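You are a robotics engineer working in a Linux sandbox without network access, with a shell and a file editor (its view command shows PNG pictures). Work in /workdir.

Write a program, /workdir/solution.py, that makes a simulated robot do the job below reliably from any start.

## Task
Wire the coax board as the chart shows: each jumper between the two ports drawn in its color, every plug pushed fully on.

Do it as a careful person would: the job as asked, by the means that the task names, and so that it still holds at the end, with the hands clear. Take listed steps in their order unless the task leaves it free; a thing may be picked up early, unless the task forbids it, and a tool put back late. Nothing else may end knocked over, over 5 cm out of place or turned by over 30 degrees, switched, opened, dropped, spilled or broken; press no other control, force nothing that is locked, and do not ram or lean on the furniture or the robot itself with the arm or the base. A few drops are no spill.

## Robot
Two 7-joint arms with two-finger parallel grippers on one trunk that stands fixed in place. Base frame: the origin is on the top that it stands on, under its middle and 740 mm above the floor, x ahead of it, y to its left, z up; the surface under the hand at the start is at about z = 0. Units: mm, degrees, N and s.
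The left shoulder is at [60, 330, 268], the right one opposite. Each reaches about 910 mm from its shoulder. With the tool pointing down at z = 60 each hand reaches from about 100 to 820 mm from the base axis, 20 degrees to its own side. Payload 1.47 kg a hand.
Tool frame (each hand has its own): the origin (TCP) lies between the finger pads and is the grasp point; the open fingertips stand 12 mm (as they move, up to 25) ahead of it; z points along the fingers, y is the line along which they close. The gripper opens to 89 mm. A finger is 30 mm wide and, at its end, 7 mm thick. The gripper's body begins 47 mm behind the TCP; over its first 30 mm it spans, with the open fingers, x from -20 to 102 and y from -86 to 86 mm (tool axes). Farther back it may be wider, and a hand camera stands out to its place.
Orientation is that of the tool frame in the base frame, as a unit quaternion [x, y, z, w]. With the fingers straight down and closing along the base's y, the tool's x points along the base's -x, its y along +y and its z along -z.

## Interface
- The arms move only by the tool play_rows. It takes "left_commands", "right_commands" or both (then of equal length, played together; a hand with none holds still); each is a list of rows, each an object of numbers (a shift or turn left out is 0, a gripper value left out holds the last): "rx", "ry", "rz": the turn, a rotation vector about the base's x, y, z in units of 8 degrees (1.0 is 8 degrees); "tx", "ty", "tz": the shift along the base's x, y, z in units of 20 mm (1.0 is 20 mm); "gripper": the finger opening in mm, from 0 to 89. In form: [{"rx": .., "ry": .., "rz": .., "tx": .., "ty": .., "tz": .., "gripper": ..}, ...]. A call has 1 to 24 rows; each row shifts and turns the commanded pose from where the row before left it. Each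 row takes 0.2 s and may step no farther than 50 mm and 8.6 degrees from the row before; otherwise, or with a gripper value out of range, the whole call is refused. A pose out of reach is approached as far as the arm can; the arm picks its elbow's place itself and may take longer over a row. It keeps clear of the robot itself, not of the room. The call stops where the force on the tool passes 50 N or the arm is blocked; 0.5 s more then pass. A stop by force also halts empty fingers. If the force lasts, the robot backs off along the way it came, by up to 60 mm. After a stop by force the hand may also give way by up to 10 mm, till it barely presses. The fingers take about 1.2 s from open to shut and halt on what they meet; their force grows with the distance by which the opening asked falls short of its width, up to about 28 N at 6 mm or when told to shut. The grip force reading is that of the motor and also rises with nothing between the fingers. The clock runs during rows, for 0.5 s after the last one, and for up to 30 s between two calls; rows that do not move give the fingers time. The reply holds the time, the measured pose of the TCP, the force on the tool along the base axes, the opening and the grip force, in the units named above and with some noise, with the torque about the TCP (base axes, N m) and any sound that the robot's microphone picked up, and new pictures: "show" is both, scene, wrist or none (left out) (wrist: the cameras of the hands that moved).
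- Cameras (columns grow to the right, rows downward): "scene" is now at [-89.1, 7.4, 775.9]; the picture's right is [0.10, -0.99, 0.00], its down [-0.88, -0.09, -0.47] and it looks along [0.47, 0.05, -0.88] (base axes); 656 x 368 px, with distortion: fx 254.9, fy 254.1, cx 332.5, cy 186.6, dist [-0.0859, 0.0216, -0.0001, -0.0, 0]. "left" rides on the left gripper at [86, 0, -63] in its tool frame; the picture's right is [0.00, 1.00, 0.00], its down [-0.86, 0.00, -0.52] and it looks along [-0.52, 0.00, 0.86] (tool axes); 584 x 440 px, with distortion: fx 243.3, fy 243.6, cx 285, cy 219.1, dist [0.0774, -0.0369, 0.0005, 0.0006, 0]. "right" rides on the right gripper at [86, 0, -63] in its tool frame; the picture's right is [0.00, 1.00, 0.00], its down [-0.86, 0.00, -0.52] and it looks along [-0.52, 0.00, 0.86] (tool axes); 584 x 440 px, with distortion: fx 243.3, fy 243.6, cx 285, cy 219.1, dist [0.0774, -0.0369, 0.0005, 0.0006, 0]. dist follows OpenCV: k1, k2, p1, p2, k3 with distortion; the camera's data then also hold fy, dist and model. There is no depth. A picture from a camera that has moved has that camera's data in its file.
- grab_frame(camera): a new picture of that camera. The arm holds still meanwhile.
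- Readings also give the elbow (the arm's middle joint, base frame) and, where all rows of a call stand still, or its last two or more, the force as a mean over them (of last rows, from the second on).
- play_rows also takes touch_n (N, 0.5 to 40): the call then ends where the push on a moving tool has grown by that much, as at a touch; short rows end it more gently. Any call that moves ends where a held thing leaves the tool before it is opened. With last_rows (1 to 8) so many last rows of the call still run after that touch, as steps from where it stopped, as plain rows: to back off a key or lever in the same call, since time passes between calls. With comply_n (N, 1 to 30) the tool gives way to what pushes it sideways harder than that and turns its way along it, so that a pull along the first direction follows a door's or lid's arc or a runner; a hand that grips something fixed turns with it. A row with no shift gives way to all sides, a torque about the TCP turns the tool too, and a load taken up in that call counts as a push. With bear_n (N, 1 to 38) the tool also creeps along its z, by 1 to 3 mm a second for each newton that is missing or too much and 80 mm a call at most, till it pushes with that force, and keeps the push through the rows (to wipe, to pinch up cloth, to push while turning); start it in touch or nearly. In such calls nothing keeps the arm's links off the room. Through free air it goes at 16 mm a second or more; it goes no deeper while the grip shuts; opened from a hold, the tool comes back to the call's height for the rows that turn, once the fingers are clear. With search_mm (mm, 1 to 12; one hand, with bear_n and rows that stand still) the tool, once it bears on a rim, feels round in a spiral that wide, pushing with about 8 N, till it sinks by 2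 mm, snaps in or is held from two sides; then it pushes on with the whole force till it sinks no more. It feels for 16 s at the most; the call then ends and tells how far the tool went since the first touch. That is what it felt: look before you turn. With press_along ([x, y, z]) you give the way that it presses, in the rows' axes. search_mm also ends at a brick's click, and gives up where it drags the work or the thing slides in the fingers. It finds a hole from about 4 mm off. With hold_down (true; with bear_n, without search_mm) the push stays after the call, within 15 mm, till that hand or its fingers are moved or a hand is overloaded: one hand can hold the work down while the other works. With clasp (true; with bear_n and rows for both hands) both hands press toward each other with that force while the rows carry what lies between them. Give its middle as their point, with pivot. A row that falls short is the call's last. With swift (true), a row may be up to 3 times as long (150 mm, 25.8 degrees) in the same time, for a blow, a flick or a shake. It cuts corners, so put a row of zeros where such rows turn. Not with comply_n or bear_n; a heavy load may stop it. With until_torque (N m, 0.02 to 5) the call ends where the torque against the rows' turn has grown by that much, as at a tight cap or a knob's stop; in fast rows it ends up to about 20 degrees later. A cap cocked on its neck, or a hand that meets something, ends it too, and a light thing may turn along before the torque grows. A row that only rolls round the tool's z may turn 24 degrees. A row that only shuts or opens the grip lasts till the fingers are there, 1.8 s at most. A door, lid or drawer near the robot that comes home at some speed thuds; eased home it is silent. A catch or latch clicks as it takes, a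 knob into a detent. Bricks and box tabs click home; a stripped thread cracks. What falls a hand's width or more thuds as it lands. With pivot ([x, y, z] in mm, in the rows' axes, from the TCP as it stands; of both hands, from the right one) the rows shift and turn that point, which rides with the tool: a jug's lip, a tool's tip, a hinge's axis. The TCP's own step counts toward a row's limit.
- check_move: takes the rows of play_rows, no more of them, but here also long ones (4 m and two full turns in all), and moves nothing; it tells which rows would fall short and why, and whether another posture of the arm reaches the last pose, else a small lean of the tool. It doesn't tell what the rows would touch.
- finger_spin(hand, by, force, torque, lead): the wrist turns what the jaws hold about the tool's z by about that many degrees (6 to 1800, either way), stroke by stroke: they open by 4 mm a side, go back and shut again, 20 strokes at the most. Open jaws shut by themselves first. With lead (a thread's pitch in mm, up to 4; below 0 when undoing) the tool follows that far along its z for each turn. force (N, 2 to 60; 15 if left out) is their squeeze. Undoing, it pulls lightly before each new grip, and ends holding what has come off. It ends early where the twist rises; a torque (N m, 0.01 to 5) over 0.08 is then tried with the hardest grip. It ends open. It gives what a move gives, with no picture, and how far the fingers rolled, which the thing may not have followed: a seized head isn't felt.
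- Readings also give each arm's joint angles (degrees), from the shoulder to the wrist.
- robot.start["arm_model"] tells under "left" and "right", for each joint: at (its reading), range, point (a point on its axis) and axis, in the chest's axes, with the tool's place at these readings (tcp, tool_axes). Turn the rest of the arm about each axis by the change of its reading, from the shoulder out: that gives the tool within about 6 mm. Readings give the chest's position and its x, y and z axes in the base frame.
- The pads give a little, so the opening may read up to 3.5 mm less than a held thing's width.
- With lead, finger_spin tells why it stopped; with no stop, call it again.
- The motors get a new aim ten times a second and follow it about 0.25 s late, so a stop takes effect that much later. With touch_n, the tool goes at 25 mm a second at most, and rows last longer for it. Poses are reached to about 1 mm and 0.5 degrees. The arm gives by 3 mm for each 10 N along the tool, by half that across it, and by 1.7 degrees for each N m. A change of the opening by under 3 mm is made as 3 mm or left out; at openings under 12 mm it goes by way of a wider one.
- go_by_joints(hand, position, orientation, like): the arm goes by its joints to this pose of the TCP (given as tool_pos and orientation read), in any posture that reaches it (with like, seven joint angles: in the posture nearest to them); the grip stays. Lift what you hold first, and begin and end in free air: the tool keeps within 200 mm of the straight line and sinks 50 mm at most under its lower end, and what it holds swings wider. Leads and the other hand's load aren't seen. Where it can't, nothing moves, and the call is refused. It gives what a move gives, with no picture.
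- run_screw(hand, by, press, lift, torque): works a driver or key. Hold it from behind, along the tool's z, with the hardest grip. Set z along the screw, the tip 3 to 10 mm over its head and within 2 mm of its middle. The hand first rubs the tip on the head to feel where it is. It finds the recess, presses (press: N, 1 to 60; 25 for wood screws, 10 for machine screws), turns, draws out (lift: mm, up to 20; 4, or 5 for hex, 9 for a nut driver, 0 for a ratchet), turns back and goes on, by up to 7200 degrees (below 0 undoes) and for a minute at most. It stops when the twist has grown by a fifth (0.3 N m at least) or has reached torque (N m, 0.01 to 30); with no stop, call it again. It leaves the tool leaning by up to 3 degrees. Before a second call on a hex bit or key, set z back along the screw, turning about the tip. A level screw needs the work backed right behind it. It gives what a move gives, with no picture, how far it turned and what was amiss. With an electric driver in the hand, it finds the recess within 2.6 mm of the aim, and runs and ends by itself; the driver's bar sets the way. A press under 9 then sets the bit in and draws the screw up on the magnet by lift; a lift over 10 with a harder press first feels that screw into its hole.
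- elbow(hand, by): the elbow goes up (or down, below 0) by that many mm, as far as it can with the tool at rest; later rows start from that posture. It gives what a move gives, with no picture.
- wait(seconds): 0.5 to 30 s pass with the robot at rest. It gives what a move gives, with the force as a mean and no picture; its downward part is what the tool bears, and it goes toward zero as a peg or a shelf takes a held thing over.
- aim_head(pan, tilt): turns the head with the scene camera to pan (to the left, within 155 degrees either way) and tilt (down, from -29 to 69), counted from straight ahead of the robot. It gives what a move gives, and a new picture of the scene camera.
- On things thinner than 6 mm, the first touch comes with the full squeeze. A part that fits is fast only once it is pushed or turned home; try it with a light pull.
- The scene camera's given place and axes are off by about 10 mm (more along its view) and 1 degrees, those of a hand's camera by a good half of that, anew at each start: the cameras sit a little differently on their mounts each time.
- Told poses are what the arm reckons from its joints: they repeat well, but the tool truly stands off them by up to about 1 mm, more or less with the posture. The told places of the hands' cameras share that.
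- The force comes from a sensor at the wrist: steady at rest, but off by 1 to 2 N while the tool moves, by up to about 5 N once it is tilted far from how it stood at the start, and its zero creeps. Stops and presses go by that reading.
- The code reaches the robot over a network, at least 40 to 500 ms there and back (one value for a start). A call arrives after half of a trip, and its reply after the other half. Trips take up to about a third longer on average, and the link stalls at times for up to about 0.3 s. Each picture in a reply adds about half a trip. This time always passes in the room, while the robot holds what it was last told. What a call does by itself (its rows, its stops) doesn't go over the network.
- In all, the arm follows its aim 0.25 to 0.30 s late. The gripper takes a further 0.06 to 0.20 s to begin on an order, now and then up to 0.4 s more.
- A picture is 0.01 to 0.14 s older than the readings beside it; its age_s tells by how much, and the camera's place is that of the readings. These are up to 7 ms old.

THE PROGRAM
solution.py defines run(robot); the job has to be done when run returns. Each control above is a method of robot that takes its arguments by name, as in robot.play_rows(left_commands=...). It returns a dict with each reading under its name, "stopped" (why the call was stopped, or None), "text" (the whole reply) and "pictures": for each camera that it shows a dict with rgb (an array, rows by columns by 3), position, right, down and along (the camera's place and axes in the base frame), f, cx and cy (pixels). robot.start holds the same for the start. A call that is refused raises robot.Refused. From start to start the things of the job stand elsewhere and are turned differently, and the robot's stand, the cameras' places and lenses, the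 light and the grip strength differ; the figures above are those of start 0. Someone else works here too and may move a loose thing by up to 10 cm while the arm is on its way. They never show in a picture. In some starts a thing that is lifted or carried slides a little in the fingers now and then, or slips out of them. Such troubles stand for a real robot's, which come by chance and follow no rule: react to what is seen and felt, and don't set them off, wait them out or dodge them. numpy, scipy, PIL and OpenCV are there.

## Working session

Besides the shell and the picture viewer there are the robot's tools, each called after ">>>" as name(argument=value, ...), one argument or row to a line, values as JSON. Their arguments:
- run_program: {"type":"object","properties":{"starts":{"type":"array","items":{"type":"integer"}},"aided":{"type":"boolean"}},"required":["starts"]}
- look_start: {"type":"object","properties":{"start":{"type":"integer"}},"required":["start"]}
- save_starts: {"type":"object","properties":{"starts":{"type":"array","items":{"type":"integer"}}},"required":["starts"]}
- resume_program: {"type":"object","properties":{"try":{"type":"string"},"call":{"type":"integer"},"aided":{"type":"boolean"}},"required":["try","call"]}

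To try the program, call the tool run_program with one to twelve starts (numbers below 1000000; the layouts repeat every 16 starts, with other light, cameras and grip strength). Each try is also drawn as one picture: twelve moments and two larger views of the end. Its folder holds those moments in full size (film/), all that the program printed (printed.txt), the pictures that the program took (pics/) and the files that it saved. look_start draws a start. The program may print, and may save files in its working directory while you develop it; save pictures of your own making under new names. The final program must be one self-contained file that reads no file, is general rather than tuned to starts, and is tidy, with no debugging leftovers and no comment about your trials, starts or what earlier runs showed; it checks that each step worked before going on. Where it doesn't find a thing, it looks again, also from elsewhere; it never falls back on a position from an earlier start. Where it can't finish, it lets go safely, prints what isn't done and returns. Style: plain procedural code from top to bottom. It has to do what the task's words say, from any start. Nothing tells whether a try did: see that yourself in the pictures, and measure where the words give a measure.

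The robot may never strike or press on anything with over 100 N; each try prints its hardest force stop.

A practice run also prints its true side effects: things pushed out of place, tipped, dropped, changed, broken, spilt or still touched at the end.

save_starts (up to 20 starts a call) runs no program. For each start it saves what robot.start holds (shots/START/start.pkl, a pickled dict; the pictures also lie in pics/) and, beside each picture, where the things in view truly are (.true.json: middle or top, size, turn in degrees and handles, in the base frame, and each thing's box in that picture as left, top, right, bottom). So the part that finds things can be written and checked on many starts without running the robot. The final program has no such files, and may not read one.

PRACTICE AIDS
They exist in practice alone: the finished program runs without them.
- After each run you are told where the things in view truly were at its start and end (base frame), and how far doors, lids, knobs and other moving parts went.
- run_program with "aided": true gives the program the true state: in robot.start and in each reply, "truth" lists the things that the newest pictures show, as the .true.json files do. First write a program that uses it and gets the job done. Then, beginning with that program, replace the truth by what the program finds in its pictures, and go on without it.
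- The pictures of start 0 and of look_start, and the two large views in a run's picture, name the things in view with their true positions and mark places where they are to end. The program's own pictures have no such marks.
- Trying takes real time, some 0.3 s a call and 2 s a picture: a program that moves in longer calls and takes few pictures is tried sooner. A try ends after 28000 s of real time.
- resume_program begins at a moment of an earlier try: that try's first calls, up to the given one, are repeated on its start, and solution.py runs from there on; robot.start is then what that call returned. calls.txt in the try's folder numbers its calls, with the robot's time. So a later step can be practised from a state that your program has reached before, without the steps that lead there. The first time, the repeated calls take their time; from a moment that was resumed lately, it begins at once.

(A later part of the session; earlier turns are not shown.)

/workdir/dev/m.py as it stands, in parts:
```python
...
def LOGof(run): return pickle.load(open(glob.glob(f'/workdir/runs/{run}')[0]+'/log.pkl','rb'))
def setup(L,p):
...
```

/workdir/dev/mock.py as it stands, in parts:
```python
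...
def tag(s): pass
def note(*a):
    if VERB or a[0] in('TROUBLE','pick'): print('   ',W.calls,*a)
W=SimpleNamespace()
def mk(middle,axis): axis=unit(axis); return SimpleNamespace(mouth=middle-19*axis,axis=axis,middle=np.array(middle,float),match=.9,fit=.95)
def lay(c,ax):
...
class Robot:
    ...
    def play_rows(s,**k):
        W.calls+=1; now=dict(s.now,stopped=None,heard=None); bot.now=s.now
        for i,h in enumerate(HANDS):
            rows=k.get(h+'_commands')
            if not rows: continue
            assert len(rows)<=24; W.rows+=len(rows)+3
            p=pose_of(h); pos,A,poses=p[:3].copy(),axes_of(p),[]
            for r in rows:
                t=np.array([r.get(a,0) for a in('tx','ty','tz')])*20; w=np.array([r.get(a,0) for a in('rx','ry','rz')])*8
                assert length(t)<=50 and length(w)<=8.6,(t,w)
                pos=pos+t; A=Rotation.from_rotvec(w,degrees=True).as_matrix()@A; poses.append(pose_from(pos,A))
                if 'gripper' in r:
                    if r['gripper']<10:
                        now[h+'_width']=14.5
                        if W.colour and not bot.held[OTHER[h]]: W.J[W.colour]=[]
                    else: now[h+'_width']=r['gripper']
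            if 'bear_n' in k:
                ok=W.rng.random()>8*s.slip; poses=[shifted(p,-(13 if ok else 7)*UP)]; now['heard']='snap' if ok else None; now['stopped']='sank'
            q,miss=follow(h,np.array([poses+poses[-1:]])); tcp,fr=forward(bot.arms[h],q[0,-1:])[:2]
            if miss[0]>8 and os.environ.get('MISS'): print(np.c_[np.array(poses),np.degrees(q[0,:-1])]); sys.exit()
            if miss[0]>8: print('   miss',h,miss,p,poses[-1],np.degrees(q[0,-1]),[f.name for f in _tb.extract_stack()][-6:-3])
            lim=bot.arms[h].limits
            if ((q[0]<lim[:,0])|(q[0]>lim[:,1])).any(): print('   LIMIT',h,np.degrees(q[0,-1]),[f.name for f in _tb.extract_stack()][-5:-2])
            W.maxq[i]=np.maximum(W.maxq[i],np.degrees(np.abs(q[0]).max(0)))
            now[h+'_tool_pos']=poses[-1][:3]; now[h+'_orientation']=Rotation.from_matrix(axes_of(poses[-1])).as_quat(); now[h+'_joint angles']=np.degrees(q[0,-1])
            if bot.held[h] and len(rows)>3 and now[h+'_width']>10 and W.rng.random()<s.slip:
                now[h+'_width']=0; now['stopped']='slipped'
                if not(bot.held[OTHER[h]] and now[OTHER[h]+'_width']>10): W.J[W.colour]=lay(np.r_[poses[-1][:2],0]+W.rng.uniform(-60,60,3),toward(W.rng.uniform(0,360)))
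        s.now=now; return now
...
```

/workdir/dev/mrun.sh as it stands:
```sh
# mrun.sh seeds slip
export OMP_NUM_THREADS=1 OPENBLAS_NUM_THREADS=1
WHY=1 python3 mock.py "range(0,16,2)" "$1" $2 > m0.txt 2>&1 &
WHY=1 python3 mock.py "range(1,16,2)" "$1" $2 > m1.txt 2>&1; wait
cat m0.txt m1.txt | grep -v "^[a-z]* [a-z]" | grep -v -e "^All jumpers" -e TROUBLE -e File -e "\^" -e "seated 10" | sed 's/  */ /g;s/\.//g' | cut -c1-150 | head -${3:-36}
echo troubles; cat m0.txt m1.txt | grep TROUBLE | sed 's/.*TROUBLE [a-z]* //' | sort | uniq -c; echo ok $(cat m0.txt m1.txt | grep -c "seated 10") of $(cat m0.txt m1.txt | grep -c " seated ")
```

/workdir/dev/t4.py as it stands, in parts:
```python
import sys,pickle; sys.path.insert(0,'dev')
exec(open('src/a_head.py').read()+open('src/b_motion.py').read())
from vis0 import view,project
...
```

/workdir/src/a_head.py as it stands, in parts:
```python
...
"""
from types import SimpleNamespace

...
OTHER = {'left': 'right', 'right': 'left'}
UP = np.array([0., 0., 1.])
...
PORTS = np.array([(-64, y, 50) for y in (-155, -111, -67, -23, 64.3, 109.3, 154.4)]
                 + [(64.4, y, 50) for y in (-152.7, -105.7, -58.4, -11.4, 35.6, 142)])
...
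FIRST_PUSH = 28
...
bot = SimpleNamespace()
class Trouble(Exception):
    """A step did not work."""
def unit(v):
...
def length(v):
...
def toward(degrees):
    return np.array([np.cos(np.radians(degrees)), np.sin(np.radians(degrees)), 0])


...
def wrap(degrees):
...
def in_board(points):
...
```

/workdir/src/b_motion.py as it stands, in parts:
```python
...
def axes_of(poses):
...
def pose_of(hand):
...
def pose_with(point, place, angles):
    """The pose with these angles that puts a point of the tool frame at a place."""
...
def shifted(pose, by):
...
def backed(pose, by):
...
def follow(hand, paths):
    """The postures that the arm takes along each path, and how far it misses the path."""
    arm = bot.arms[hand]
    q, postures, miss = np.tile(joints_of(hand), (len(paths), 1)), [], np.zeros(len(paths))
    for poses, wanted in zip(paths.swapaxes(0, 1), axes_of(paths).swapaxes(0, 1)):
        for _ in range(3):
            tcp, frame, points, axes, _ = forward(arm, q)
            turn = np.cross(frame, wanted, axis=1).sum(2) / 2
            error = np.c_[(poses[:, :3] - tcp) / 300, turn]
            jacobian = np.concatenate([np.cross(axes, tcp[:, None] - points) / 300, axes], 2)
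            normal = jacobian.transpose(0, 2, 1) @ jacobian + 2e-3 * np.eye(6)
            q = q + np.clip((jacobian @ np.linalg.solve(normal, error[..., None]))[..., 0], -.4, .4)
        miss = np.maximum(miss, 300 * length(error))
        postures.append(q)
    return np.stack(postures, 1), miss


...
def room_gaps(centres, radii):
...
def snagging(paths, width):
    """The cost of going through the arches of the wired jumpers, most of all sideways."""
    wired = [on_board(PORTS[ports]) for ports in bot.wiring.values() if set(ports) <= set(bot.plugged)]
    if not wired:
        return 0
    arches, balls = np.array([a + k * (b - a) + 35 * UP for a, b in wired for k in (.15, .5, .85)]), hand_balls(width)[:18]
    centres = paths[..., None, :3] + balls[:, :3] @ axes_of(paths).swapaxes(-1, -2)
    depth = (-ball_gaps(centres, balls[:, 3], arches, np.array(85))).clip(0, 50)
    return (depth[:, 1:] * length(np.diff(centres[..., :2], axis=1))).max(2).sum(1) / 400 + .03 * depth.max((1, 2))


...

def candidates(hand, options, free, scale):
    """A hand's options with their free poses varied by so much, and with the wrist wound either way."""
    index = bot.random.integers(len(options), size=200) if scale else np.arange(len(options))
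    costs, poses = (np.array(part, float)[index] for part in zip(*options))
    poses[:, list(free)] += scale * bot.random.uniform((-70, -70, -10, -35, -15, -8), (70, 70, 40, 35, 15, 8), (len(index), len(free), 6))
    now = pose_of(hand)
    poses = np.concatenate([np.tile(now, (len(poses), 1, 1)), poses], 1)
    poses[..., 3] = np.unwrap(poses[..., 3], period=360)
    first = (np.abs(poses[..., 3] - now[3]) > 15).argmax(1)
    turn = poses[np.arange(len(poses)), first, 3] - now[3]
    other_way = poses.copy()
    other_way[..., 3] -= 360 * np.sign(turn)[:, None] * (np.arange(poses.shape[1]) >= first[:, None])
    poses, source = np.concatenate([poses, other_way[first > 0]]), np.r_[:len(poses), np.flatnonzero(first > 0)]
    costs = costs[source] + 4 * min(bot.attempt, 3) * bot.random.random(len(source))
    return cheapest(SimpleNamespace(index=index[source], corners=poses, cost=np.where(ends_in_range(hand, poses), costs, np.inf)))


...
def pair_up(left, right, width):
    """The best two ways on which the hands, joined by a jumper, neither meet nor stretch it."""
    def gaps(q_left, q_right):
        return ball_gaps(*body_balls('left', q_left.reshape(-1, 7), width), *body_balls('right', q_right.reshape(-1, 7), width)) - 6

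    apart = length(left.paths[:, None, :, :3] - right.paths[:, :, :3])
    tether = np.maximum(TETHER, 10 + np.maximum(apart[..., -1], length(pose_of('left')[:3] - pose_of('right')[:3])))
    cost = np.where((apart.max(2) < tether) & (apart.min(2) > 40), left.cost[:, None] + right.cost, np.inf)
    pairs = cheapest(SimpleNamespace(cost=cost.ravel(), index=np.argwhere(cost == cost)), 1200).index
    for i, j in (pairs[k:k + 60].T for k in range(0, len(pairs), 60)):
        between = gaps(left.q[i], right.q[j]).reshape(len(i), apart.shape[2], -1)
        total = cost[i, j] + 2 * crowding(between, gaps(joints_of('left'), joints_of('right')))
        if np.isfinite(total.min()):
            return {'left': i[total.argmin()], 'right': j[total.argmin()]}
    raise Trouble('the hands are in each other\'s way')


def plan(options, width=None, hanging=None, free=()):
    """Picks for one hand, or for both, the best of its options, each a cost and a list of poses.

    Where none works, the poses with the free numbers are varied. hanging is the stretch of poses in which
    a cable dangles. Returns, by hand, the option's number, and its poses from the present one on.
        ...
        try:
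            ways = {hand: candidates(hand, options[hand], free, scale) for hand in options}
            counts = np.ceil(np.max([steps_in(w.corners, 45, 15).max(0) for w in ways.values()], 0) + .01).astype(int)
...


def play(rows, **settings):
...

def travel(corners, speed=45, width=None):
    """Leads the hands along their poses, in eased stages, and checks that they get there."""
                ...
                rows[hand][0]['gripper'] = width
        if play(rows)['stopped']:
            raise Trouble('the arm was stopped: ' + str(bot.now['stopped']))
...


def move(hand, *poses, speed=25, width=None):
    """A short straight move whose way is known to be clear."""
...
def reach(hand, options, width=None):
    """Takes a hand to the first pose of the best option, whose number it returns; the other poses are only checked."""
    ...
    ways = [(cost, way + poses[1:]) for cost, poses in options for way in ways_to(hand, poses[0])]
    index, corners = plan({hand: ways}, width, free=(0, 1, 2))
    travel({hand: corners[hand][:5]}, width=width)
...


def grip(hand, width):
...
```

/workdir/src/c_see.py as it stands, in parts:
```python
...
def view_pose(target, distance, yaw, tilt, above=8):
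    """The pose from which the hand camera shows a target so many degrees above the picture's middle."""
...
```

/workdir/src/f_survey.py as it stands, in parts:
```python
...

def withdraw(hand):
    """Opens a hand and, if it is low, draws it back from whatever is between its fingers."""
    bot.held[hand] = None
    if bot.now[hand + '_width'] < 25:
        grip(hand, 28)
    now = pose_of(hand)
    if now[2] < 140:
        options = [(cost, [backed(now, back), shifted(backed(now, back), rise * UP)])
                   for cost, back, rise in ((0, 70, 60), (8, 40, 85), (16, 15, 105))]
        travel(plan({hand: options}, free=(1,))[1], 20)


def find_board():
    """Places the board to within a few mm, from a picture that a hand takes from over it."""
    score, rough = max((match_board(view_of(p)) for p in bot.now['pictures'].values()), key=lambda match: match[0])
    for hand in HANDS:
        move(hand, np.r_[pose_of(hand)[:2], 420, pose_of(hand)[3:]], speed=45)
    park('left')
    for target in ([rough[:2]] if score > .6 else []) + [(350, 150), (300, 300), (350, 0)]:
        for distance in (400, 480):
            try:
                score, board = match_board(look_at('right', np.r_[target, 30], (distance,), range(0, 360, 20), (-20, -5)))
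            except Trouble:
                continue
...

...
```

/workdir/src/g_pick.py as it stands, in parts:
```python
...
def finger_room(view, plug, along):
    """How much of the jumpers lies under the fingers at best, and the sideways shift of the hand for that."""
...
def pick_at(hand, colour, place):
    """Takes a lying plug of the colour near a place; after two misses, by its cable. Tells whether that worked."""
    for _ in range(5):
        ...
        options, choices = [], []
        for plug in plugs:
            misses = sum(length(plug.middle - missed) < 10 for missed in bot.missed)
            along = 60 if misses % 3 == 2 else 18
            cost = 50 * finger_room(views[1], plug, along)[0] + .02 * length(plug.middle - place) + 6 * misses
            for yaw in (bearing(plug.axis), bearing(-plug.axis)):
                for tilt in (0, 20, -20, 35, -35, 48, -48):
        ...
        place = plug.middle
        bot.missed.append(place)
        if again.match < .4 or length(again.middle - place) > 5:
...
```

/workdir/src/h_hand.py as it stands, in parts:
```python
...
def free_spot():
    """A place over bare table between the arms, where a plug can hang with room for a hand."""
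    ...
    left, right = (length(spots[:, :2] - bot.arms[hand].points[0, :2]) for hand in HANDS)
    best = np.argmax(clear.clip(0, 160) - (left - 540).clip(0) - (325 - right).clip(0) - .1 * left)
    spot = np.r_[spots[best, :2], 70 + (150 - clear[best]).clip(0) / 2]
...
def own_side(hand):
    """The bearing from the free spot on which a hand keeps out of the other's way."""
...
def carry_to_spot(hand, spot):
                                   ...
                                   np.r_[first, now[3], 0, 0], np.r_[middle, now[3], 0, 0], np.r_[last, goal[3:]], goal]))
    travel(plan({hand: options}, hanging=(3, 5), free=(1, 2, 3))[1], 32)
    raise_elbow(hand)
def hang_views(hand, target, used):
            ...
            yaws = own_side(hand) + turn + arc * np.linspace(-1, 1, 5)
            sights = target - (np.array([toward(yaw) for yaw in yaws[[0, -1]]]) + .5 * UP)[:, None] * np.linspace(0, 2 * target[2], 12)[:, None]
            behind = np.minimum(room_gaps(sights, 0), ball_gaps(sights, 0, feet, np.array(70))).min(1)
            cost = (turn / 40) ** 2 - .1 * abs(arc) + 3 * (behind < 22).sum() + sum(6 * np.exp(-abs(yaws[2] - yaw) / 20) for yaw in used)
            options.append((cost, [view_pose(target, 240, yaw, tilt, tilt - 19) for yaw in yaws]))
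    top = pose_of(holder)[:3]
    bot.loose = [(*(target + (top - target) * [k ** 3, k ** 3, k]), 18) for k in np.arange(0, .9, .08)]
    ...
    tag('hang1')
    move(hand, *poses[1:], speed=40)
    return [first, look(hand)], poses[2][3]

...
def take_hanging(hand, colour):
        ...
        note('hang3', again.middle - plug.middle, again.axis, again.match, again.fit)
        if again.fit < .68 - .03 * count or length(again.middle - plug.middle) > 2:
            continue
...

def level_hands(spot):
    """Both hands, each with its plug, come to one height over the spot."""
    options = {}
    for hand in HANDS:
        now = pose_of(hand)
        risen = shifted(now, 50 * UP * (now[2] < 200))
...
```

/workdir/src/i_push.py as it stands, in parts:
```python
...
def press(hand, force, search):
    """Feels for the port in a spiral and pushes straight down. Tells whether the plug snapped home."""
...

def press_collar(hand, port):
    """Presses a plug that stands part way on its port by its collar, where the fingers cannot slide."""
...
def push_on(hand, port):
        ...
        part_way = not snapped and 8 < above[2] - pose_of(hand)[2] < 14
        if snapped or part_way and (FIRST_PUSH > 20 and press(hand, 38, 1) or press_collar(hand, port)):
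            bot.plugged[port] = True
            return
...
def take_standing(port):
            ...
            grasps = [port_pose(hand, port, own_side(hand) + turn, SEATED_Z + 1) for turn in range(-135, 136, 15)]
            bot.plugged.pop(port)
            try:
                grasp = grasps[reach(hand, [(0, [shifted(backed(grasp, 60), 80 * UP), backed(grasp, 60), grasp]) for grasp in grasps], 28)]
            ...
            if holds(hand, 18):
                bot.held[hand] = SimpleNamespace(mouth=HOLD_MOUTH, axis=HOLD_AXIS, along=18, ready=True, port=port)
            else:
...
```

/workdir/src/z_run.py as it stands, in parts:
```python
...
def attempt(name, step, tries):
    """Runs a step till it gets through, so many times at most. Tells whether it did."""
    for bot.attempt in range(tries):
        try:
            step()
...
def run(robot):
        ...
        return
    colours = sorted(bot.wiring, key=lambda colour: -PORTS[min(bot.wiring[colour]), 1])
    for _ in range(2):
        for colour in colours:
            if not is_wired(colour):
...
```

View /workdir/dev/a.png

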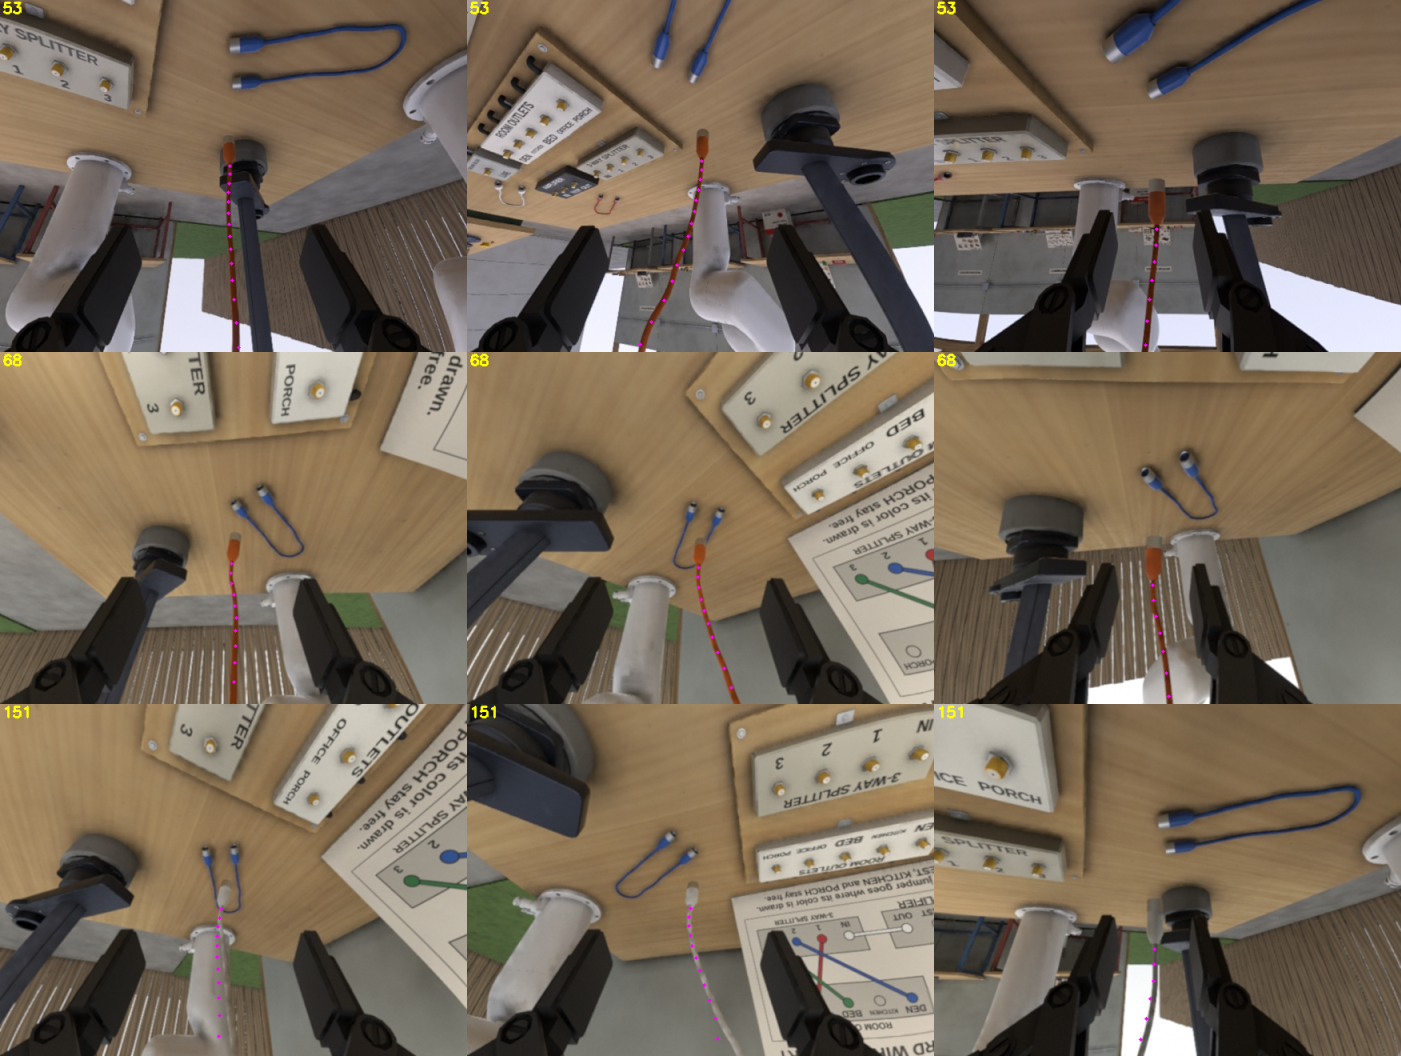

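```bash
cd /workdir; rm -rf /tmp/src_018; cp -r src /tmp/src_018; python3 - <<'E'
import re
def sub(f,a,b):
    s=open('src/'+f).read(); assert s.count(a)==1,(f,a,s.count(a)); open('src/'+f,'w').write(s.replace(a,b))
# winding only where asked for
sub('b_motion.py','''def candidates(hand, options, free, scale):
    """A hand's options with their free poses varied by so much, and with the wrist wound either way."""''',
'''def candidates(hand, options, free, scale, either_way):
    """A hand's options with their free poses varied by so much, and if allowed with the wrist wound either way."""''')
sub('b_motion.py','''    first = (np.abs(poses[..., 3] - now[3]) > 15).argmax(1)
''','''    first = (np.abs(poses[..., 3] - now[3]) > 15).argmax(1) * either_way
''')
sub('b_motion.py','''def plan(options, width=None, hanging=None, free=()):''','''def plan(options, width=None, hanging=None, free=(), either_way=False):''')
sub('b_motion.py','''candidates(hand, options[hand], free, scale) for''','''candidates(hand, options[hand], free, scale, either_way) for''')
sub('b_motion.py','''plan({hand: ways}, width, free=(0, 1, 2))''','''plan({hand: ways}, width, free=(0, 1, 2), either_way=True)''')
sub('h_hand.py','''hanging=(3, 5), free=(1, 2, 3))''','''hanging=(3, 5), free=(1, 2, 3), either_way=True)''')
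# the cable is not to be led round the camera's side
sub('b_motion.py','''    apart = length(left.paths[:, None, :, :3] - right.paths[:, :, :3])
''','''    across = right.paths[:, :, :3] - left.paths[:, None, :, :3]
    apart = length(across)
    facing = np.maximum((across[..., :2] * toward(left.paths[:, None, :, 3])[..., :2]).sum(-1),
                        -(across[..., :2] * toward(right.paths[..., 3])[..., :2]).sum(-1))
''')
sub('b_motion.py','''    cost = np.where((apart.max(2) < tether) & (apart.min(2) > 40), left.cost[:, None] + right.cost, np.inf)
''','''    cost = left.cost[:, None] + right.cost + .15 * (facing.max(2) - 30).clip(0)
    cost[(apart.max(2) > tether) | (apart.min(2) < 40)] = np.inf
''')
sub('b_motion.py','''neither meet nor stretch it."""''','''neither meet, nor stretch it, nor lead it round a camera."""''')
sub('a_head.py','''    return np.array([np.cos(np.radians(degrees)), np.sin(np.radians(degrees)), 0])''',
'''    angle = np.radians(degrees)
    return np.stack([np.cos(angle), np.sin(angle), 0 * angle], -1)''')
sub('h_hand.py','''(np.array([toward(yaw) for yaw in yaws[[0, -1]]]) + .5 * UP)''','''(toward(yaws[[0, -1]]) + .5 * UP)''')
# the camera in an arch
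sub('b_motion.py','''most of all sideways."""''','''most of all sideways or with the camera, which hooks."""''')
sub('b_motion.py','''    return (depth[:, 1:] * length(np.diff(centres[..., :2], axis=1))).max(2).sum(1) / 400 + .03 * depth.max((1, 2))''',
'''    sweeping = (depth[:, 1:] * length(np.diff(centres[..., :2], axis=1))).max(2).sum(1)
    return sweeping / 400 + .03 * depth.max((1, 2)) + .15 * depth[..., -2:].max((1, 2))''')
sub('b_motion.py','def travel(corners, speed=45, width=None):','def travel(corners, speed=45, width=None, **settings):')
sub('b_motion.py',"if play(rows)['stopped']:","if play(rows, **settings)['stopped']:")
s=open('src/f_survey.py').read(); a=s.index('def withdraw'); b=s.index('def find_board')
open('src/f_survey.py','w').write(s[:a]+'''def withdraw(hand):
    """Opens a hand and, if it is low, lifts it gently. Where a cable holds it back, it gives way till that slips off."""
    bot.held[hand] = None
    if bot.now[hand + '_width'] < 25:
        grip(hand, 28)
    ways = [(cost, backed(pose_of(hand), back)) for cost, back in ((0, 15), (5, 40), (10, 70))]
    for limit in (6, 6, 6, 12):
        if pose_of(hand)[2] > 230:
            return
        options = [(cost + lower / 5, [first, np.r_[first[:2], max(250 - lower, first[2] + 10), first[3:]]])
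                   for cost, first in ways for lower in (0, 60)]
        corners = plan({hand: options}, free=(1,))[1]
        try:
            return travel(corners, 20, touch_n=limit)
        except Trouble:
            now = pose_of(hand)
            way = unit(np.multiply(bot.now[hand + '_contact_force'], [1, 1, 0]) / 2 - toward(now[3]))
            note('HOOKED', hand, now, bot.now[hand + '_contact_force'])
            ways = [(cost, shifted(now, step * way - sink * UP)) for cost, step, sink in ((0, 45, 10), (5, 25, 0), (10, 0, 0))]
    raise Trouble('the ' + hand + ' hand is caught')


'''+s[b:])
# grasps by the cable are always on offer
sub('g_pick.py','''"""Takes a lying plug of the colour near a place; after two misses, by its cable. Tells whether that worked."""''',
'''"""Takes a lying plug of the colour near a place, if need be by its cable. Tells whether that worked."""''')
sub('g_pick.py','''        for plug in plugs:
            misses = sum(length(plug.middle - missed) < 10 for missed in bot.missed)
            along = 60 if misses % 3 == 2 else 18
            cost = 50 * finger_room(views[1], plug, along)[0] + .02 * length(plug.middle - place) + 6 * misses
''','''        for plug, along in product(plugs, (18, 60)):
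            misses = sum(length(plug.mouth + along * plug.axis - missed) < 10 for missed in bot.missed)
            cost = 50 * finger_room(views[1], plug, along)[0] + .02 * length(plug.middle - place) + 8 * misses + 14 * (along > 18)
''')
sub('g_pick.py','bot.missed.append(place)','bot.missed.append(plug.mouth + along * plug.axis)')
sub('a_head.py','from types import','from itertools import product\nfrom types import')
# hanging plugs
sub('h_hand.py','if again.fit < .68 - .03 * count or','if again.fit < (.71 - .03 * count) * plug.fit or')
sub('h_hand.py','''    best = np.argmax(clear.clip(0, 160) - (left''','''    best = np.argmax(.6 * clear.clip(0, 160) + room_gaps(spots + 135 * UP, 0).clip(0, 200) - (left''')
# pushing
sub('i_push.py','''        if snapped or part_way and (FIRST_PUSH > 20 and press(hand, 38, 1) or press_collar(hand, port)):
''','''        if snapped or part_way and (press_straighter(hand, above) or press_collar(hand, port)):
''')
sub('i_push.py','''def press_collar''','''def press_straighter(hand, upright):
    """Presses harder on a plug that stands part way on its port, leaning against the way the arm gave before."""
    now, mouth = pose_of(hand), bot.held[hand].mouth
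    move(hand, pose_with(mouth, now[:3] + axes_of(now) @ mouth + UP, upright[3:] - .7 * wrap(now[3:] - upright[3:])), speed=8)
    return press(hand, 38, 1)


def press_collar''')
sub('i_push.py','''            bot.plugged.pop(port)
            try:''','''            snapped = bot.plugged.pop(port)
            try:''')
sub('i_push.py','along=18, ready=True, port=port)','along=18, ready=snapped, port=port)')
sub('i_push.py','''    level_hands(spot)
    for hand, port in carry''','''    level_hands(spot)
    if length(np.subtract(bot.now['left_contact_force'], bot.now['right_contact_force'])) > 10:
        bot.held['left'].ready = bot.held['right'].ready = False
        raise Trouble('the cable is caught and has tugged at the plugs')
    for hand, port in carry''')
sub('z_run.py','''    colours = sorted(bot.wiring, key=lambda colour: -PORTS[min(bot.wiring[colour]), 1])
''','''    # From the middle outward, so that each hand can lean away from what is wired already.
    middle = PORTS[sum(bot.wiring.values(), []), 1].mean()
    colours = sorted(bot.wiring, key=lambda colour: np.abs(PORTS[bot.wiring[colour], 1] - middle).max())
''')
sub('z_run.py','''    for _ in range(3):
        if attempt(colour + ' jumper', go_on, 4):''','''    for _ in range(2):
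        if attempt(colour + ' jumper', go_on, 4):''')
sub('z_run.py','''    for bot.attempt in range(tries):
        try:''','''    for bot.attempt in range(tries):
        try:''')
E
sed -i 's/^clutter=.*//' dev/mock.py; cd dev; python3 - <<'E'
from m import *
for s in (48,49,53,57,58,60,61,62,63):
    L=LOGof(f'018_start{s}'); p=L['pics'][12]; setup(L,p); bot.attempt=0; bot.random=np.random.default_rng(0); print(s,free_spot().round(),in_board(free_spot()).round())
E
time sh mrun.sh "[0]" 0
```

```text
48 [229. -76.  97.] [  50. -290.   97.]
49 [ 306. -111.   70.] [ -10. -360.   70.]
53 [ 307. -111.   70.] [ -10. -360.   70.]
57 [ 306. -112.   70.] [ -60. -360.   70.]
58 [ 307. -112.   70.] [ -60. -360.   70.]
60 [ 306. -111.   70.] [  40. -360.   70.]
61 [ 306. -112.   70.] [ -60. -360.   70.]
62 [ 304. -112.   70.] [ -10. -360.   70.]
63 [ 304. -111.   70.] [ -10. -360.   70.]
Not done: orange
6 0 seated 8 calls 773 sim 2673 cpu 125 [ 306 -110 70] [134 79 129 166 118 117 159] [100 68 44 166 72 124 151]
Not done: orange
8 0 seated 8 calls 750 sim 2629 cpu 122 [ 308 -120 70] [ 97 90 103 165 81 129 157] [ 84 63 58 163 70 119 153]
WHY there is no clear way for the arm ['wire', 'let_hang']
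 left [351 -37 395 55 25 -0] [-73 -56 59 93 75 127 63]
 right [ 311 -122 69 -76 34 -18] [-15 4 35 146 39 55 60]
 left n 6 ok 4 miss 0 limit hits [0 2 0 0 0 0 0] 0 10 13 [345 -78 125 35 15 0] [-65 -79 80 112 85 106 38]
 left n 200 ok 135 miss 0 limit hits [ 0 65 0 0 0 0 0] 0 12 15 [345 -78 125 35 15 0] [-65 -78 81 112 85 106 38]
 left gaps n 117 best -400 step 24 / 27 ball 35
 left gaps n 108 best -350 step 24 / 27 ball 35
 miss left [42] [341 -47 213 65 30 -0] [340 -68 92 65 49 1] [-23 32 66 135 45 27 61] ['wire', 'take_hanging', 'near_hanging']
 miss left [26] [338 -42 213 65 30 0] [353 -73 93 57 42 11] [-15 40 59 118 12 48 83] ['wire', 'take_hanging', 'near_hanging']
Not done: orange
5 0 seated 8 calls 762 sim 2632 cpu 128 [ 318 -130 70] [118 103 73 167 78 142 150] [ 82 78 51 156 74 123 148]
WHY the hands are in each other's way ['wire', 'carry_to_ports']
 left [235 -35 275 130 38 0] [ 70 -38 -4 157 -29 27 -142]
 right [ 305 -184 275 -80 38 0] [ 1 -41 0 150 38 80 71]
 left n 20 ok 3 miss 7 limit hits [ 0 5 0 14 0 5 13] 0 0 15 [247 -19 275 134 35 0] [ 70 -39 -5 156 -27 31 -142]
 right n 37 ok 13 miss 8 limit hits [ 0 0 0 1 0 8 11] 0 14 15 [377 138 74 -65 38 0] [ 17 29 33 118 43 30 73]
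 left gaps n 11 best 80 step 32 / 33 ball 2
 right gaps n 51 best 80 step 32 / 33 ball 2
Not done: red
11 0 seated 8 calls 687 sim 2362 cpu 100 [ 290 -100 72] [124 75 82 167 89 123 163] [ 89 68 49 166 75 130 150]
 miss left [22] [339 -43 213 65 30 -0] [352 -73 93 49 46 -2] [-22 41 65 125 15 37 73] ['wire', 'take_hanging', 'near_hanging']
 miss left [26] [339 -43 213 65 30 -0] [353 -75 93 57 42 11] [-15 41 59 118 11 48 84] ['wire', 'take_hanging', 'near_hanging']
troubles
      4 jumper the hands are in each other's way ['go_on', 'wire', 'carry_to_ports', 'plan', 'plan']
     60 jumper the jumper was not found or could not be taken ['go_on', 'wire', 'pick_up']
      1 jumper there is no clear way for the arm ['go_on', 'wire', 'let_hang', 'plan', 'plan']
ok 12 of 16
real	6m53.861s
user	12m22.027s
sys	0m53.122s
```

```bash
cd /workdir/dev; cat m0.txt m1.txt | grep -v -e "^All" -e "^orange jumper" | sed 's/  */ /g' | cut -c1-170 | uniq | head -70; export OMP_NUM_THREADS=1 OPENBLAS_NUM_THREADS=1; timeout 200 python3 mock.py "[5]" "[0]" 0 v | grep -A14 "ports" | tail -150 | sed 's/  */ /g' | cut -c1-200 | grep -B12 -m1 "TROUBLE"
```

```text
0 0 seated 10 calls 257 sim 865 cpu 28 [221. -92. 97.] [ 91. 80. 125. 162. 78. 113. 155.] [ 97. 66. 44. 164. 95. 115. 130.]
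2 0 seated 10 calls 266 sim 863 cpu 25 [294. -98. 74.] [ 60. 70. 105. 167. 90. 117. 166.] [103. 73. 51. 161. 70. 106. 155.]
4 0 seated 10 calls 267 sim 871 cpu 29 [ 308. -110. 70.] [ 61. 62. 106. 165. 125. 113. 145.] [ 90. 68. 42. 156. 69. 115. 136.]
 253 TROUBLE orange jumper the jumper was not found or could not be taken ['go_on', 'wire', 'pick_up']
 291 TROUBLE orange jumper the jumper was not found or could not be taken ['go_on', 'wire', 'pick_up']
 327 TROUBLE orange jumper the jumper was not found or could not be taken ['go_on', 'wire', 'pick_up']
 364 TROUBLE orange jumper the jumper was not found or could not be taken ['go_on', 'wire', 'pick_up']
 390 TROUBLE orange jumper the jumper was not found or could not be taken ['go_on', 'wire', 'pick_up']
 422 TROUBLE orange jumper the jumper was not found or could not be taken ['go_on', 'wire', 'pick_up']
 449 TROUBLE orange jumper the jumper was not found or could not be taken ['go_on', 'wire', 'pick_up']
 488 TROUBLE orange jumper the jumper was not found or could not be taken ['go_on', 'wire', 'pick_up']
 527 TROUBLE orange jumper the jumper was not found or could not be taken ['go_on', 'wire', 'pick_up']
 561 TROUBLE orange jumper the jumper was not found or could not be taken ['go_on', 'wire', 'pick_up']
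 594 TROUBLE orange jumper the jumper was not found or could not be taken ['go_on', 'wire', 'pick_up']
 635 TROUBLE orange jumper the jumper was not found or could not be taken ['go_on', 'wire', 'pick_up']
 662 TROUBLE orange jumper the jumper was not found or could not be taken ['go_on', 'wire', 'pick_up']
 693 TROUBLE orange jumper the jumper was not found or could not be taken ['go_on', 'wire', 'pick_up']
 723 TROUBLE orange jumper the jumper was not found or could not be taken ['go_on', 'wire', 'pick_up']
 757 TROUBLE orange jumper the jumper was not found or could not be taken ['go_on', 'wire', 'pick_up']
Not done: orange
6 0 seated 8 calls 773 sim 2673 cpu 125 [ 306. -110. 70.] [134. 79. 129. 166. 118. 117. 159.] [100. 68. 44. 166. 72. 124. 151.]
 256 TROUBLE orange jumper the jumper was not found or could not be taken ['go_on', 'wire', 'pick_up']
 285 TROUBLE orange jumper the jumper was not found or could not be taken ['go_on', 'wire', 'pick_up']
 318 TROUBLE orange jumper the jumper was not found or could not be taken ['go_on', 'wire', 'pick_up']
 352 TROUBLE orange jumper the jumper was not found or could not be taken ['go_on', 'wire', 'pick_up']
 381 TROUBLE orange jumper the jumper was not found or could not be taken ['go_on', 'wire', 'pick_up']
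 411 TROUBLE orange jumper the jumper was not found or could not be taken ['go_on', 'wire', 'pick_up']
 446 TROUBLE orange jumper the jumper was not found or could not be taken ['go_on', 'wire', 'pick_up']
 479 TROUBLE orange jumper the jumper was not found or could not be taken ['go_on', 'wire', 'pick_up']
 519 TROUBLE orange jumper the jumper was not found or could not be taken ['go_on', 'wire', 'pick_up']
 555 TROUBLE orange jumper the jumper was not found or could not be taken ['go_on', 'wire', 'pick_up']
 587 TROUBLE orange jumper the jumper was not found or could not be taken ['go_on', 'wire', 'pick_up']
 619 TROUBLE orange jumper the jumper was not found or could not be taken ['go_on', 'wire', 'pick_up']
 643 TROUBLE orange jumper the jumper was not found or could not be taken ['go_on', 'wire', 'pick_up']
 670 TROUBLE orange jumper the jumper was not found or could not be taken ['go_on', 'wire', 'pick_up']
 707 TROUBLE orange jumper the jumper was not found or could not be taken ['go_on', 'wire', 'pick_up']
 735 TROUBLE orange jumper the jumper was not found or could not be taken ['go_on', 'wire', 'pick_up']
Not done: orange
8 0 seated 8 calls 750 sim 2629 cpu 122 [ 308. -120. 70.] [ 97. 90. 103. 165. 81. 129. 157.] [ 84. 63. 58. 163. 70. 119. 153.]
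10 0 seated 10 calls 269 sim 888 cpu 27 [ 310. -122. 70.] [ 66. 55. 112. 165. 121. 108. 157.] [102. 75. 47. 164. 69. 105. 152.]
12 0 seated 10 calls 270 sim 877 cpu 28 [ 304. -110. 70.] [ 87. 81. 124. 166. 90. 117. 146.] [100. 72. 60. 166. 77. 114. 140.]
WHY there is no clear way for the arm ['wire', 'let_hang']
 left [351. -37. 395. 55. 25. -0.] [-73. -56. 59. 93. 75. 127. 63.]
 right [ 311. -122. 69. -76. 34. -18.] [-15. 4. 35. 146. 39. 55. 60.]
 left n 6 ok 4 miss 0 limit hits [0 2 0 0 0 0 0] 0 10 13 [345. -78. 125. 35. 15. 0.] [-65. -79. 80. 112. 85. 106. 38.]
 left n 200 ok 135 miss 0 limit hits [ 0 65 0 0 0 0 0] 0 12 15 [345. -78. 125. 35. 15. 0.] [-65. -78. 81. 112. 85. 106. 38.]
 left gaps n 117 best -40.0 step 24 / 27 ball 35
 left gaps n 108 best -35.0 step 24 / 27 ball 35
 40 TROUBLE white jumper there is no clear way for the arm ['go_on', 'wire', 'let_hang', 'plan', 'plan']
white jumper: there is no clear way for the arm
14 0 seated 10 calls 266 sim 863 cpu 30 [ 300. -110. 70.] [ 87. 59. 108. 168. 126. 138. 150.] [ 88. 70. 48. 167. 67. 106. 137.]
 miss left [42.] [341. -47. 213. 65. 30. -0.] [340. -68. 92. 65. 49. 1.] [-23. 32. 66. 135. 45. 27. 61.] ['wire', 'take_hanging', 'near_hanging']
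1 0 seated 10 calls 265 sim 848 cpu 27 [ 308. -118. 70.] [ 84. 62. 88. 166. 80. 139. 157.] [ 90. 65. 41. 159. 69. 114. 128.]
 miss left [26.] [338. -42. 213. 65. 30. 0.] [353. -73. 93. 57. 42. 11.] [-15. 40. 59. 118. 12. 48. 83.] ['wire', 'take_hanging', 'near_hanging']
3 0 seated 10 calls 263 sim 850 cpu 26 [ 305. -112. 70.] [ 66. 65. 84. 169. 85. 115. 157.] [ 99. 70. 64. 162. 69. 106. 146.]
 261 TROUBLE orange jumper the jumper was not found or could not be taken ['go_on', 'wire', 'pick_up']
 291 TROUBLE orange jumper the jumper was not found or could not be taken ['go_on', 'wire', 'pick_up']
 322 TROUBLE orange jumper the jumper was not found or could not be taken ['go_on', 'wire', 'pick_up']
 358 TROUBLE orange jumper the jumper was not found or could not be taken ['go_on', 'wire', 'pick_up']
 381 TROUBLE orange jumper the jumper was not found or could not be taken ['go_on', 'wire', 'pick_up']
 412 TROUBLE orange jumper the jumper was not found or could not be taken ['go_on', 'wire', 'pick_up']
 451 TROUBLE orange jumper the jumper was not found or could not be taken ['go_on', 'wire', 'pick_up']
 487 TROUBLE orange jumper the jumper was not found or could not be taken ['go_on', 'wire', 'pick_up']
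 521 TROUBLE orange jumper the jumper was not found or could not be taken ['go_on', 'wire', 'pick_up']
 553 TROUBLE orange jumper the jumper was not found or could not be taken ['go_on', 'wire', 'pick_up']
 585 TROUBLE orange jumper the jumper was not found or could not be taken ['go_on', 'wire', 'pick_up']
 620 TROUBLE orange jumper the jumper was not found or could not be taken ['go_on', 'wire', 'pick_up']
 644 TROUBLE orange jumper the jumper was not found or could not be taken ['go_on', 'wire', 'pick_up']
 674 TROUBLE orange jumper the jumper was not found or could not be taken ['go_on', 'wire', 'pick_up']
 711 TROUBLE orange jumper the jumper was not found or could not be taken ['go_on', 'wire', 'pick_up']
```

```bash
cd /workdir/dev; export OMP_NUM_THREADS=1 OPENBLAS_NUM_THREADS=1; (timeout 60 python3 -u mock.py "[5]" "[0]" 0 v > v5.txt 2>&1 &) ; timeout 60 python3 -u mock.py "[14]" "[0]" 0 v > v14.txt 2>&1; sleep 20; sed 's/  */ /g' v5.txt | cut -c1-220 | grep -B16 -m1 "TROUBLE"; echo; sed 's/  */ /g' v14.txt | cut -c1-220 | grep -B16 -A6 -m1 "TROUBLE"
```

```text
 212 elbow left [-23. -29. -25. 109. -12. 98. 64.] [ 0. 0. 0. -0. 0. 0. 0.]
 213 elbow right [ 18. -22. 30. 140. 56. 58. 82.] [0. 0. 0. 0. 0. 0. 0.]
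 216 elbow right [ 21. -30. -27. 109. -13. 98. 115.] [ 0. 0. 0. 0. -0. -0. -0.]
 218 elbow right [ 17. -44. 31. 133. 7. 82. 70.] [ 0. 0. 0. 0. 0. -0. 0.]
 221 elbow right [ 27. -32. -31. 109. -16. 99. 118.] [ 0. 0. 0. 0. 0. -0. 0.]
 226 close orange [(array([108., 71., 7.]), array([-0., -1., 0.]), 0.9, 0.95), (array([154., 64., 7.]), array([-0., -1., 0.]), 0.9, 0.95)]
 228 pregrasp 60 -98.32565033042684 0 [0. 0. 0.] 0.9 0.95 (0, array([0., 0., 0.]))
 231 picked 0.0 14.5 0.0
 236 close orange []
 238 close orange []
 244 elbow left [-14. -57. -36. 133. -14. 99. -97.] [0. 0. 0. 0. 0. 0. 0.]
 248 elbow right [ 37. -42. 29. 135. 12. 71. 29.] [-0. 0. 0. 0. 0. -0. -0.]
 251 elbow right [ 36. -35. -35. 109. -20. 100. 72.] [ 0. 0. 0. 0. 0. 0. -0.]
 253 elbow left [ -68. -6. 26. 107. 18. 83. -105.] [0. 0. 0. 0. 0. 0. 0.]
 256 elbow right [ 6. -25. 26. 125. 3. 64. 30.] [-0. 0. 0. 0. 0. 0. 0.]
 258 elbow right [ 12. -28. -22. 109. -10. 97. 62.] [ 0. 0. 0. 0. 0. -0. 0.]
 261 TROUBLE orange jumper the jumper was not found or could not be taken ['go_on', 'wire', 'pick_up']

 4 board 1 [330. 250. 0.] [330. 250. 0.]
 6 chart 1 [476. 383. -1.] {'orange': [6, 12], 'white': [3, 4], 'red': [2, 8], 'blue': [1, 11], 'green': [0, 9]}
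 12 cal [330. 250. 0.] [0. 0. 0.] [0. 0. 0.]
 15 elbow right [ 23. -31. -28. 109. -14. 98. -34.] [0. 0. 0. 0. 0. 0. 0.]
 20 cal [330. 250. 0.] [0. 0. 0.] [0. 0. 0.]
 26 elbow left [-30. -26. -18. 125. 7. 76. -79.] [ 0. 0. 0. 0. 0. -0. 0.]
 28 close white [(array([330., 495., 7.]), array([0., 1., 0.]), 0.9, 0.95), (array([284., 499., 7.]), array([0., 1., 0.]), 0.9, 0.95)]
 29 pregrasp 18 -93.85063882391076 0 [0. 0. 0.] 0.9 0.95 (0, array([0., 0., 0.]))
 32 picked 0.0 14.5 0.1
 37 hang right [ 300. -110. 70.] [351. -37. 395. 55. 25. -0.] [(array([ 305., -118., 53.]), array([0., 0., 1.]), 0.9, 0.95)]
 37 near -65 0.22317972696489757
 38 hang3 [0. 0. 0.] [0. 0. 1.] 0.9 0.95
 40 took 14.5 0.1
 40 TROUBLE white jumper there is no clear way for the arm ['go_on', 'wire', 'let_hang', 'plan']
white jumper: there is no clear way for the arm
 42 elbow left [-86. -57. 83. 92. 78. 128. 37.] [0. 0. 0. 0. 0. 0. 0.]
 43 elbow right [-17. -46. 23. 145. 36. 85. 73.] [ 0. 0. -0. 0. 0. -0. 0.]
 48 hang left [ 293. -104. 71.] [ 304. -165. 365. -80. 8. -0.] [(array([ 298., -112., 55.]), array([-0., -0., 1.]), 0.9, 0.95)]
 48 near 65 3.337590879864163
 49 hang3 [0. 0. 0.] [-0. -0. 1.] 0.9 0.95
```

```bash
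cd /workdir; python3 - <<'E'
def sub(f,a,b):
    s=open(f).read(); assert s.count(a)==1,(f,a,s.count(a)); open(f,'w').write(s.replace(a,b))
sub('src/g_pick.py','8 * misses + 14 * (along > 18)','16 * misses + 28 * (along > 18)')
sub('src/h_hand.py','''            options.append((cost, [view_pose(target, 240, yaw, tilt, tilt - 19) for yaw in yaws]))
''','''            options.append((cost, [view_pose(target, 240, yaw, tilt, tilt - 19) for yaw in (*yaws, own_side(hand))]))
''')
sub('src/h_hand.py','''    move(hand, *poses[1:], speed=40)
    return [first''','''    move(hand, *poses[1:5], speed=40)
    return [first''')
sub('src/i_push.py','''            snapped = bot.plugged.pop(port)
            try:
                grasp = grasps[reach(hand, [(0, [shifted(backed(grasp, 60), 80 * UP), backed(grasp, 60), grasp]) for grasp in grasps], 28)]
            finally:
                bot.plugged[port] = False
            move(hand, backed(grasp, 60), grasp, speed=12)
''','''            options = [(0, [shifted(backed(grasp, 25), 150 * UP), backed(grasp, 25), grasp, shifted(grasp, 120 * UP),
                            np.r_[grasp[:2], 275, own_side(hand), 20, 0]]) for grasp in grasps]
            snapped = bot.plugged.pop(port)
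            try:
                poses = options[reach(hand, options, 28)][1]
            finally:
                bot.plugged[port] = False
            move(hand, *poses[1:3], speed=12)
''')
sub('dev/mock.py',"def note(*a):\n","def note(*a):\n    if a[0] in('pregrasp','near'): W.thick=4.3 if a[:2]==('pregrasp',60) else 14.5\n    if a[:2]==('pregrasp',60): print('   CABLE')\n")
sub('dev/mock.py',"now[h+'_width']=14.5\n","now[h+'_width']=W.thick\n")
sub('dev/mock.py',"if bot.held[h] and len(rows)>3 and now[h+'_width']>10","if bot.held[h] and len(rows)>3 and now[h+'_width']>3")
sub('dev/mock.py',"now[OTHER[h]+'_width']>10)","now[OTHER[h]+'_width']>3)")
E
cd dev; time timeout 570 sh mrun.sh "[0,1]" 0
```

```text
WHY the hands are in each other's way ['wire', 'carry_to_ports']
 left [236 -8 275 80 38 -0] [ 50 -37 0 152 41 46 106]
 right [ 236 -176 275 -80 38 -0] [ 21 -61 -12 161 28 78 89]
 left n 38 ok 20 miss 6 limit hits [ 0 0 0 9 0 11 12] 0 0 15 [250 -2 275 75 35 -0] [ 49 -33 -3 148 37 51 102]
 right n 36 ok 18 miss 6 limit hits [ 0 0 1 1 0 9 11] 0 0 15 [ 249 -157 275 -78 35 -0] [ 23 -55 -9 158 29 75 89]
 left gaps n 93 best 80 step 29 / 30 ball 2
 right gaps n 77 best 80 step 29 / 30 ball 3
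Not done: red
0 1 seated 8 calls 701 sim 2471 cpu 113 [221 -92 97] [ 75 74 83 165 74 117 155] [ 93 87 48 168 94 122 146]
 CABLE
 CABLE
 miss left [9] [341 -50 213 65 30 -0] [348 -58 98 53 33 5] [-15 30 60 124 11 43 85] ['wire', 'take_hanging', 'near_hanging']
WHY there is no clear way for the arm ['wire', 'let_hang']
 left [351 -37 395 55 25 -0] [-73 -56 59 93 75 127 63]
 right [ 311 -122 69 -76 34 -18] [-15 4 35 146 39 55 60]
 left n 6 ok 4 miss 0 limit hits [0 2 0 0 0 0 0] 0 10 13 [345 -78 125 35 15 0] [-65 -79 80 112 85 106 38]
 left n 200 ok 135 miss 0 limit hits [ 0 65 0 0 0 0 0] 0 12 15 [345 -78 125 35 15 0] [-65 -78 81 112 85 106 38]
 left gaps n 117 best -400 step 24 / 27 ball 35
 left gaps n 108 best -350 step 24 / 27 ball 35
WHY there is no clear way for the arm ['wire', 'let_hang']
 left [351 -37 395 55 25 -0] [-73 -56 59 93 75 127 63]
 right [303 -97 74 -67 26 -3] [-10 -9 43 154 50 43 58]
 left n 6 ok 4 miss 0 limit hits [0 2 0 0 0 0 0] 0 10 13 [345 -78 125 35 15 0] [-65 -78 81 112 85 106 38]
 left n 200 ok 135 miss 0 limit hits [ 0 65 0 0 0 0 0] 0 12 15 [345 -78 125 35 15 0] [-65 -78 81 112 85 106 38]
 left gaps n 119 best -400 step 24 / 27 ball 35
 left gaps n 109 best -330 step 24 / 27 ball 35
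 miss left [42] [341 -47 213 65 30 0] [340 -68 92 65 49 1] [-23 32 66 135 45 27 61] ['wire', 'take_hanging', 'near_hanging']
WHY there is no clear way for the arm ['wire', 'let_hang']
 left [359 -45 395 55 25 -0] [-76 -57 60 91 77 128 64]
 right [ 311 -105 74 -67 26 -3] [ 15 -6 15 154 44 41 60]
 left n 6 ok 4 miss 0 limit hits [0 2 0 0 0 0 0] 0 10 13 [353 -86 125 35 15 0] [-67 -81 80 109 87 108 39]
 left n 200 ok 140 miss 0 limit hits [ 0 60 0 0 0 0 0] 0 12 15 [343 -76 125 50 30 0] [-68 -76 83 119 95 111 46]
 left gaps n 116 best -360 step 23 / 26 ball 35
 left gaps n 115 best -300 step 2 / 26 ball 37
 CABLE
WHY the hands are in each other's way ['wire', 'level_hands']
troubles
      3 jumper the hands are in each other's way ['go_on', 'regroup', 'level_hands', 'plan', 'plan']
      4 jumper the hands are in each other's way ['go_on', 'wire', 'carry_to_ports', 'plan', 'plan']
      1 jumper the hands are in each other's way ['go_on', 'wire', 'level_hands', 'plan', 'plan']
     24 jumper the jumper was not found or could not be taken ['go_on', 'wire', 'pick_up']
      3 jumper there is no clear way for the arm ['go_on', 'wire', 'let_hang', 'plan', 'plan']
      3 the blue jumper down the hands are in each other's way ['give_up', 'regroup', 'level_hands', 'plan', 'plan']
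ok 30 of 32
real	9m24.202s
user	16m49.997s
sys	1m10.748s
```

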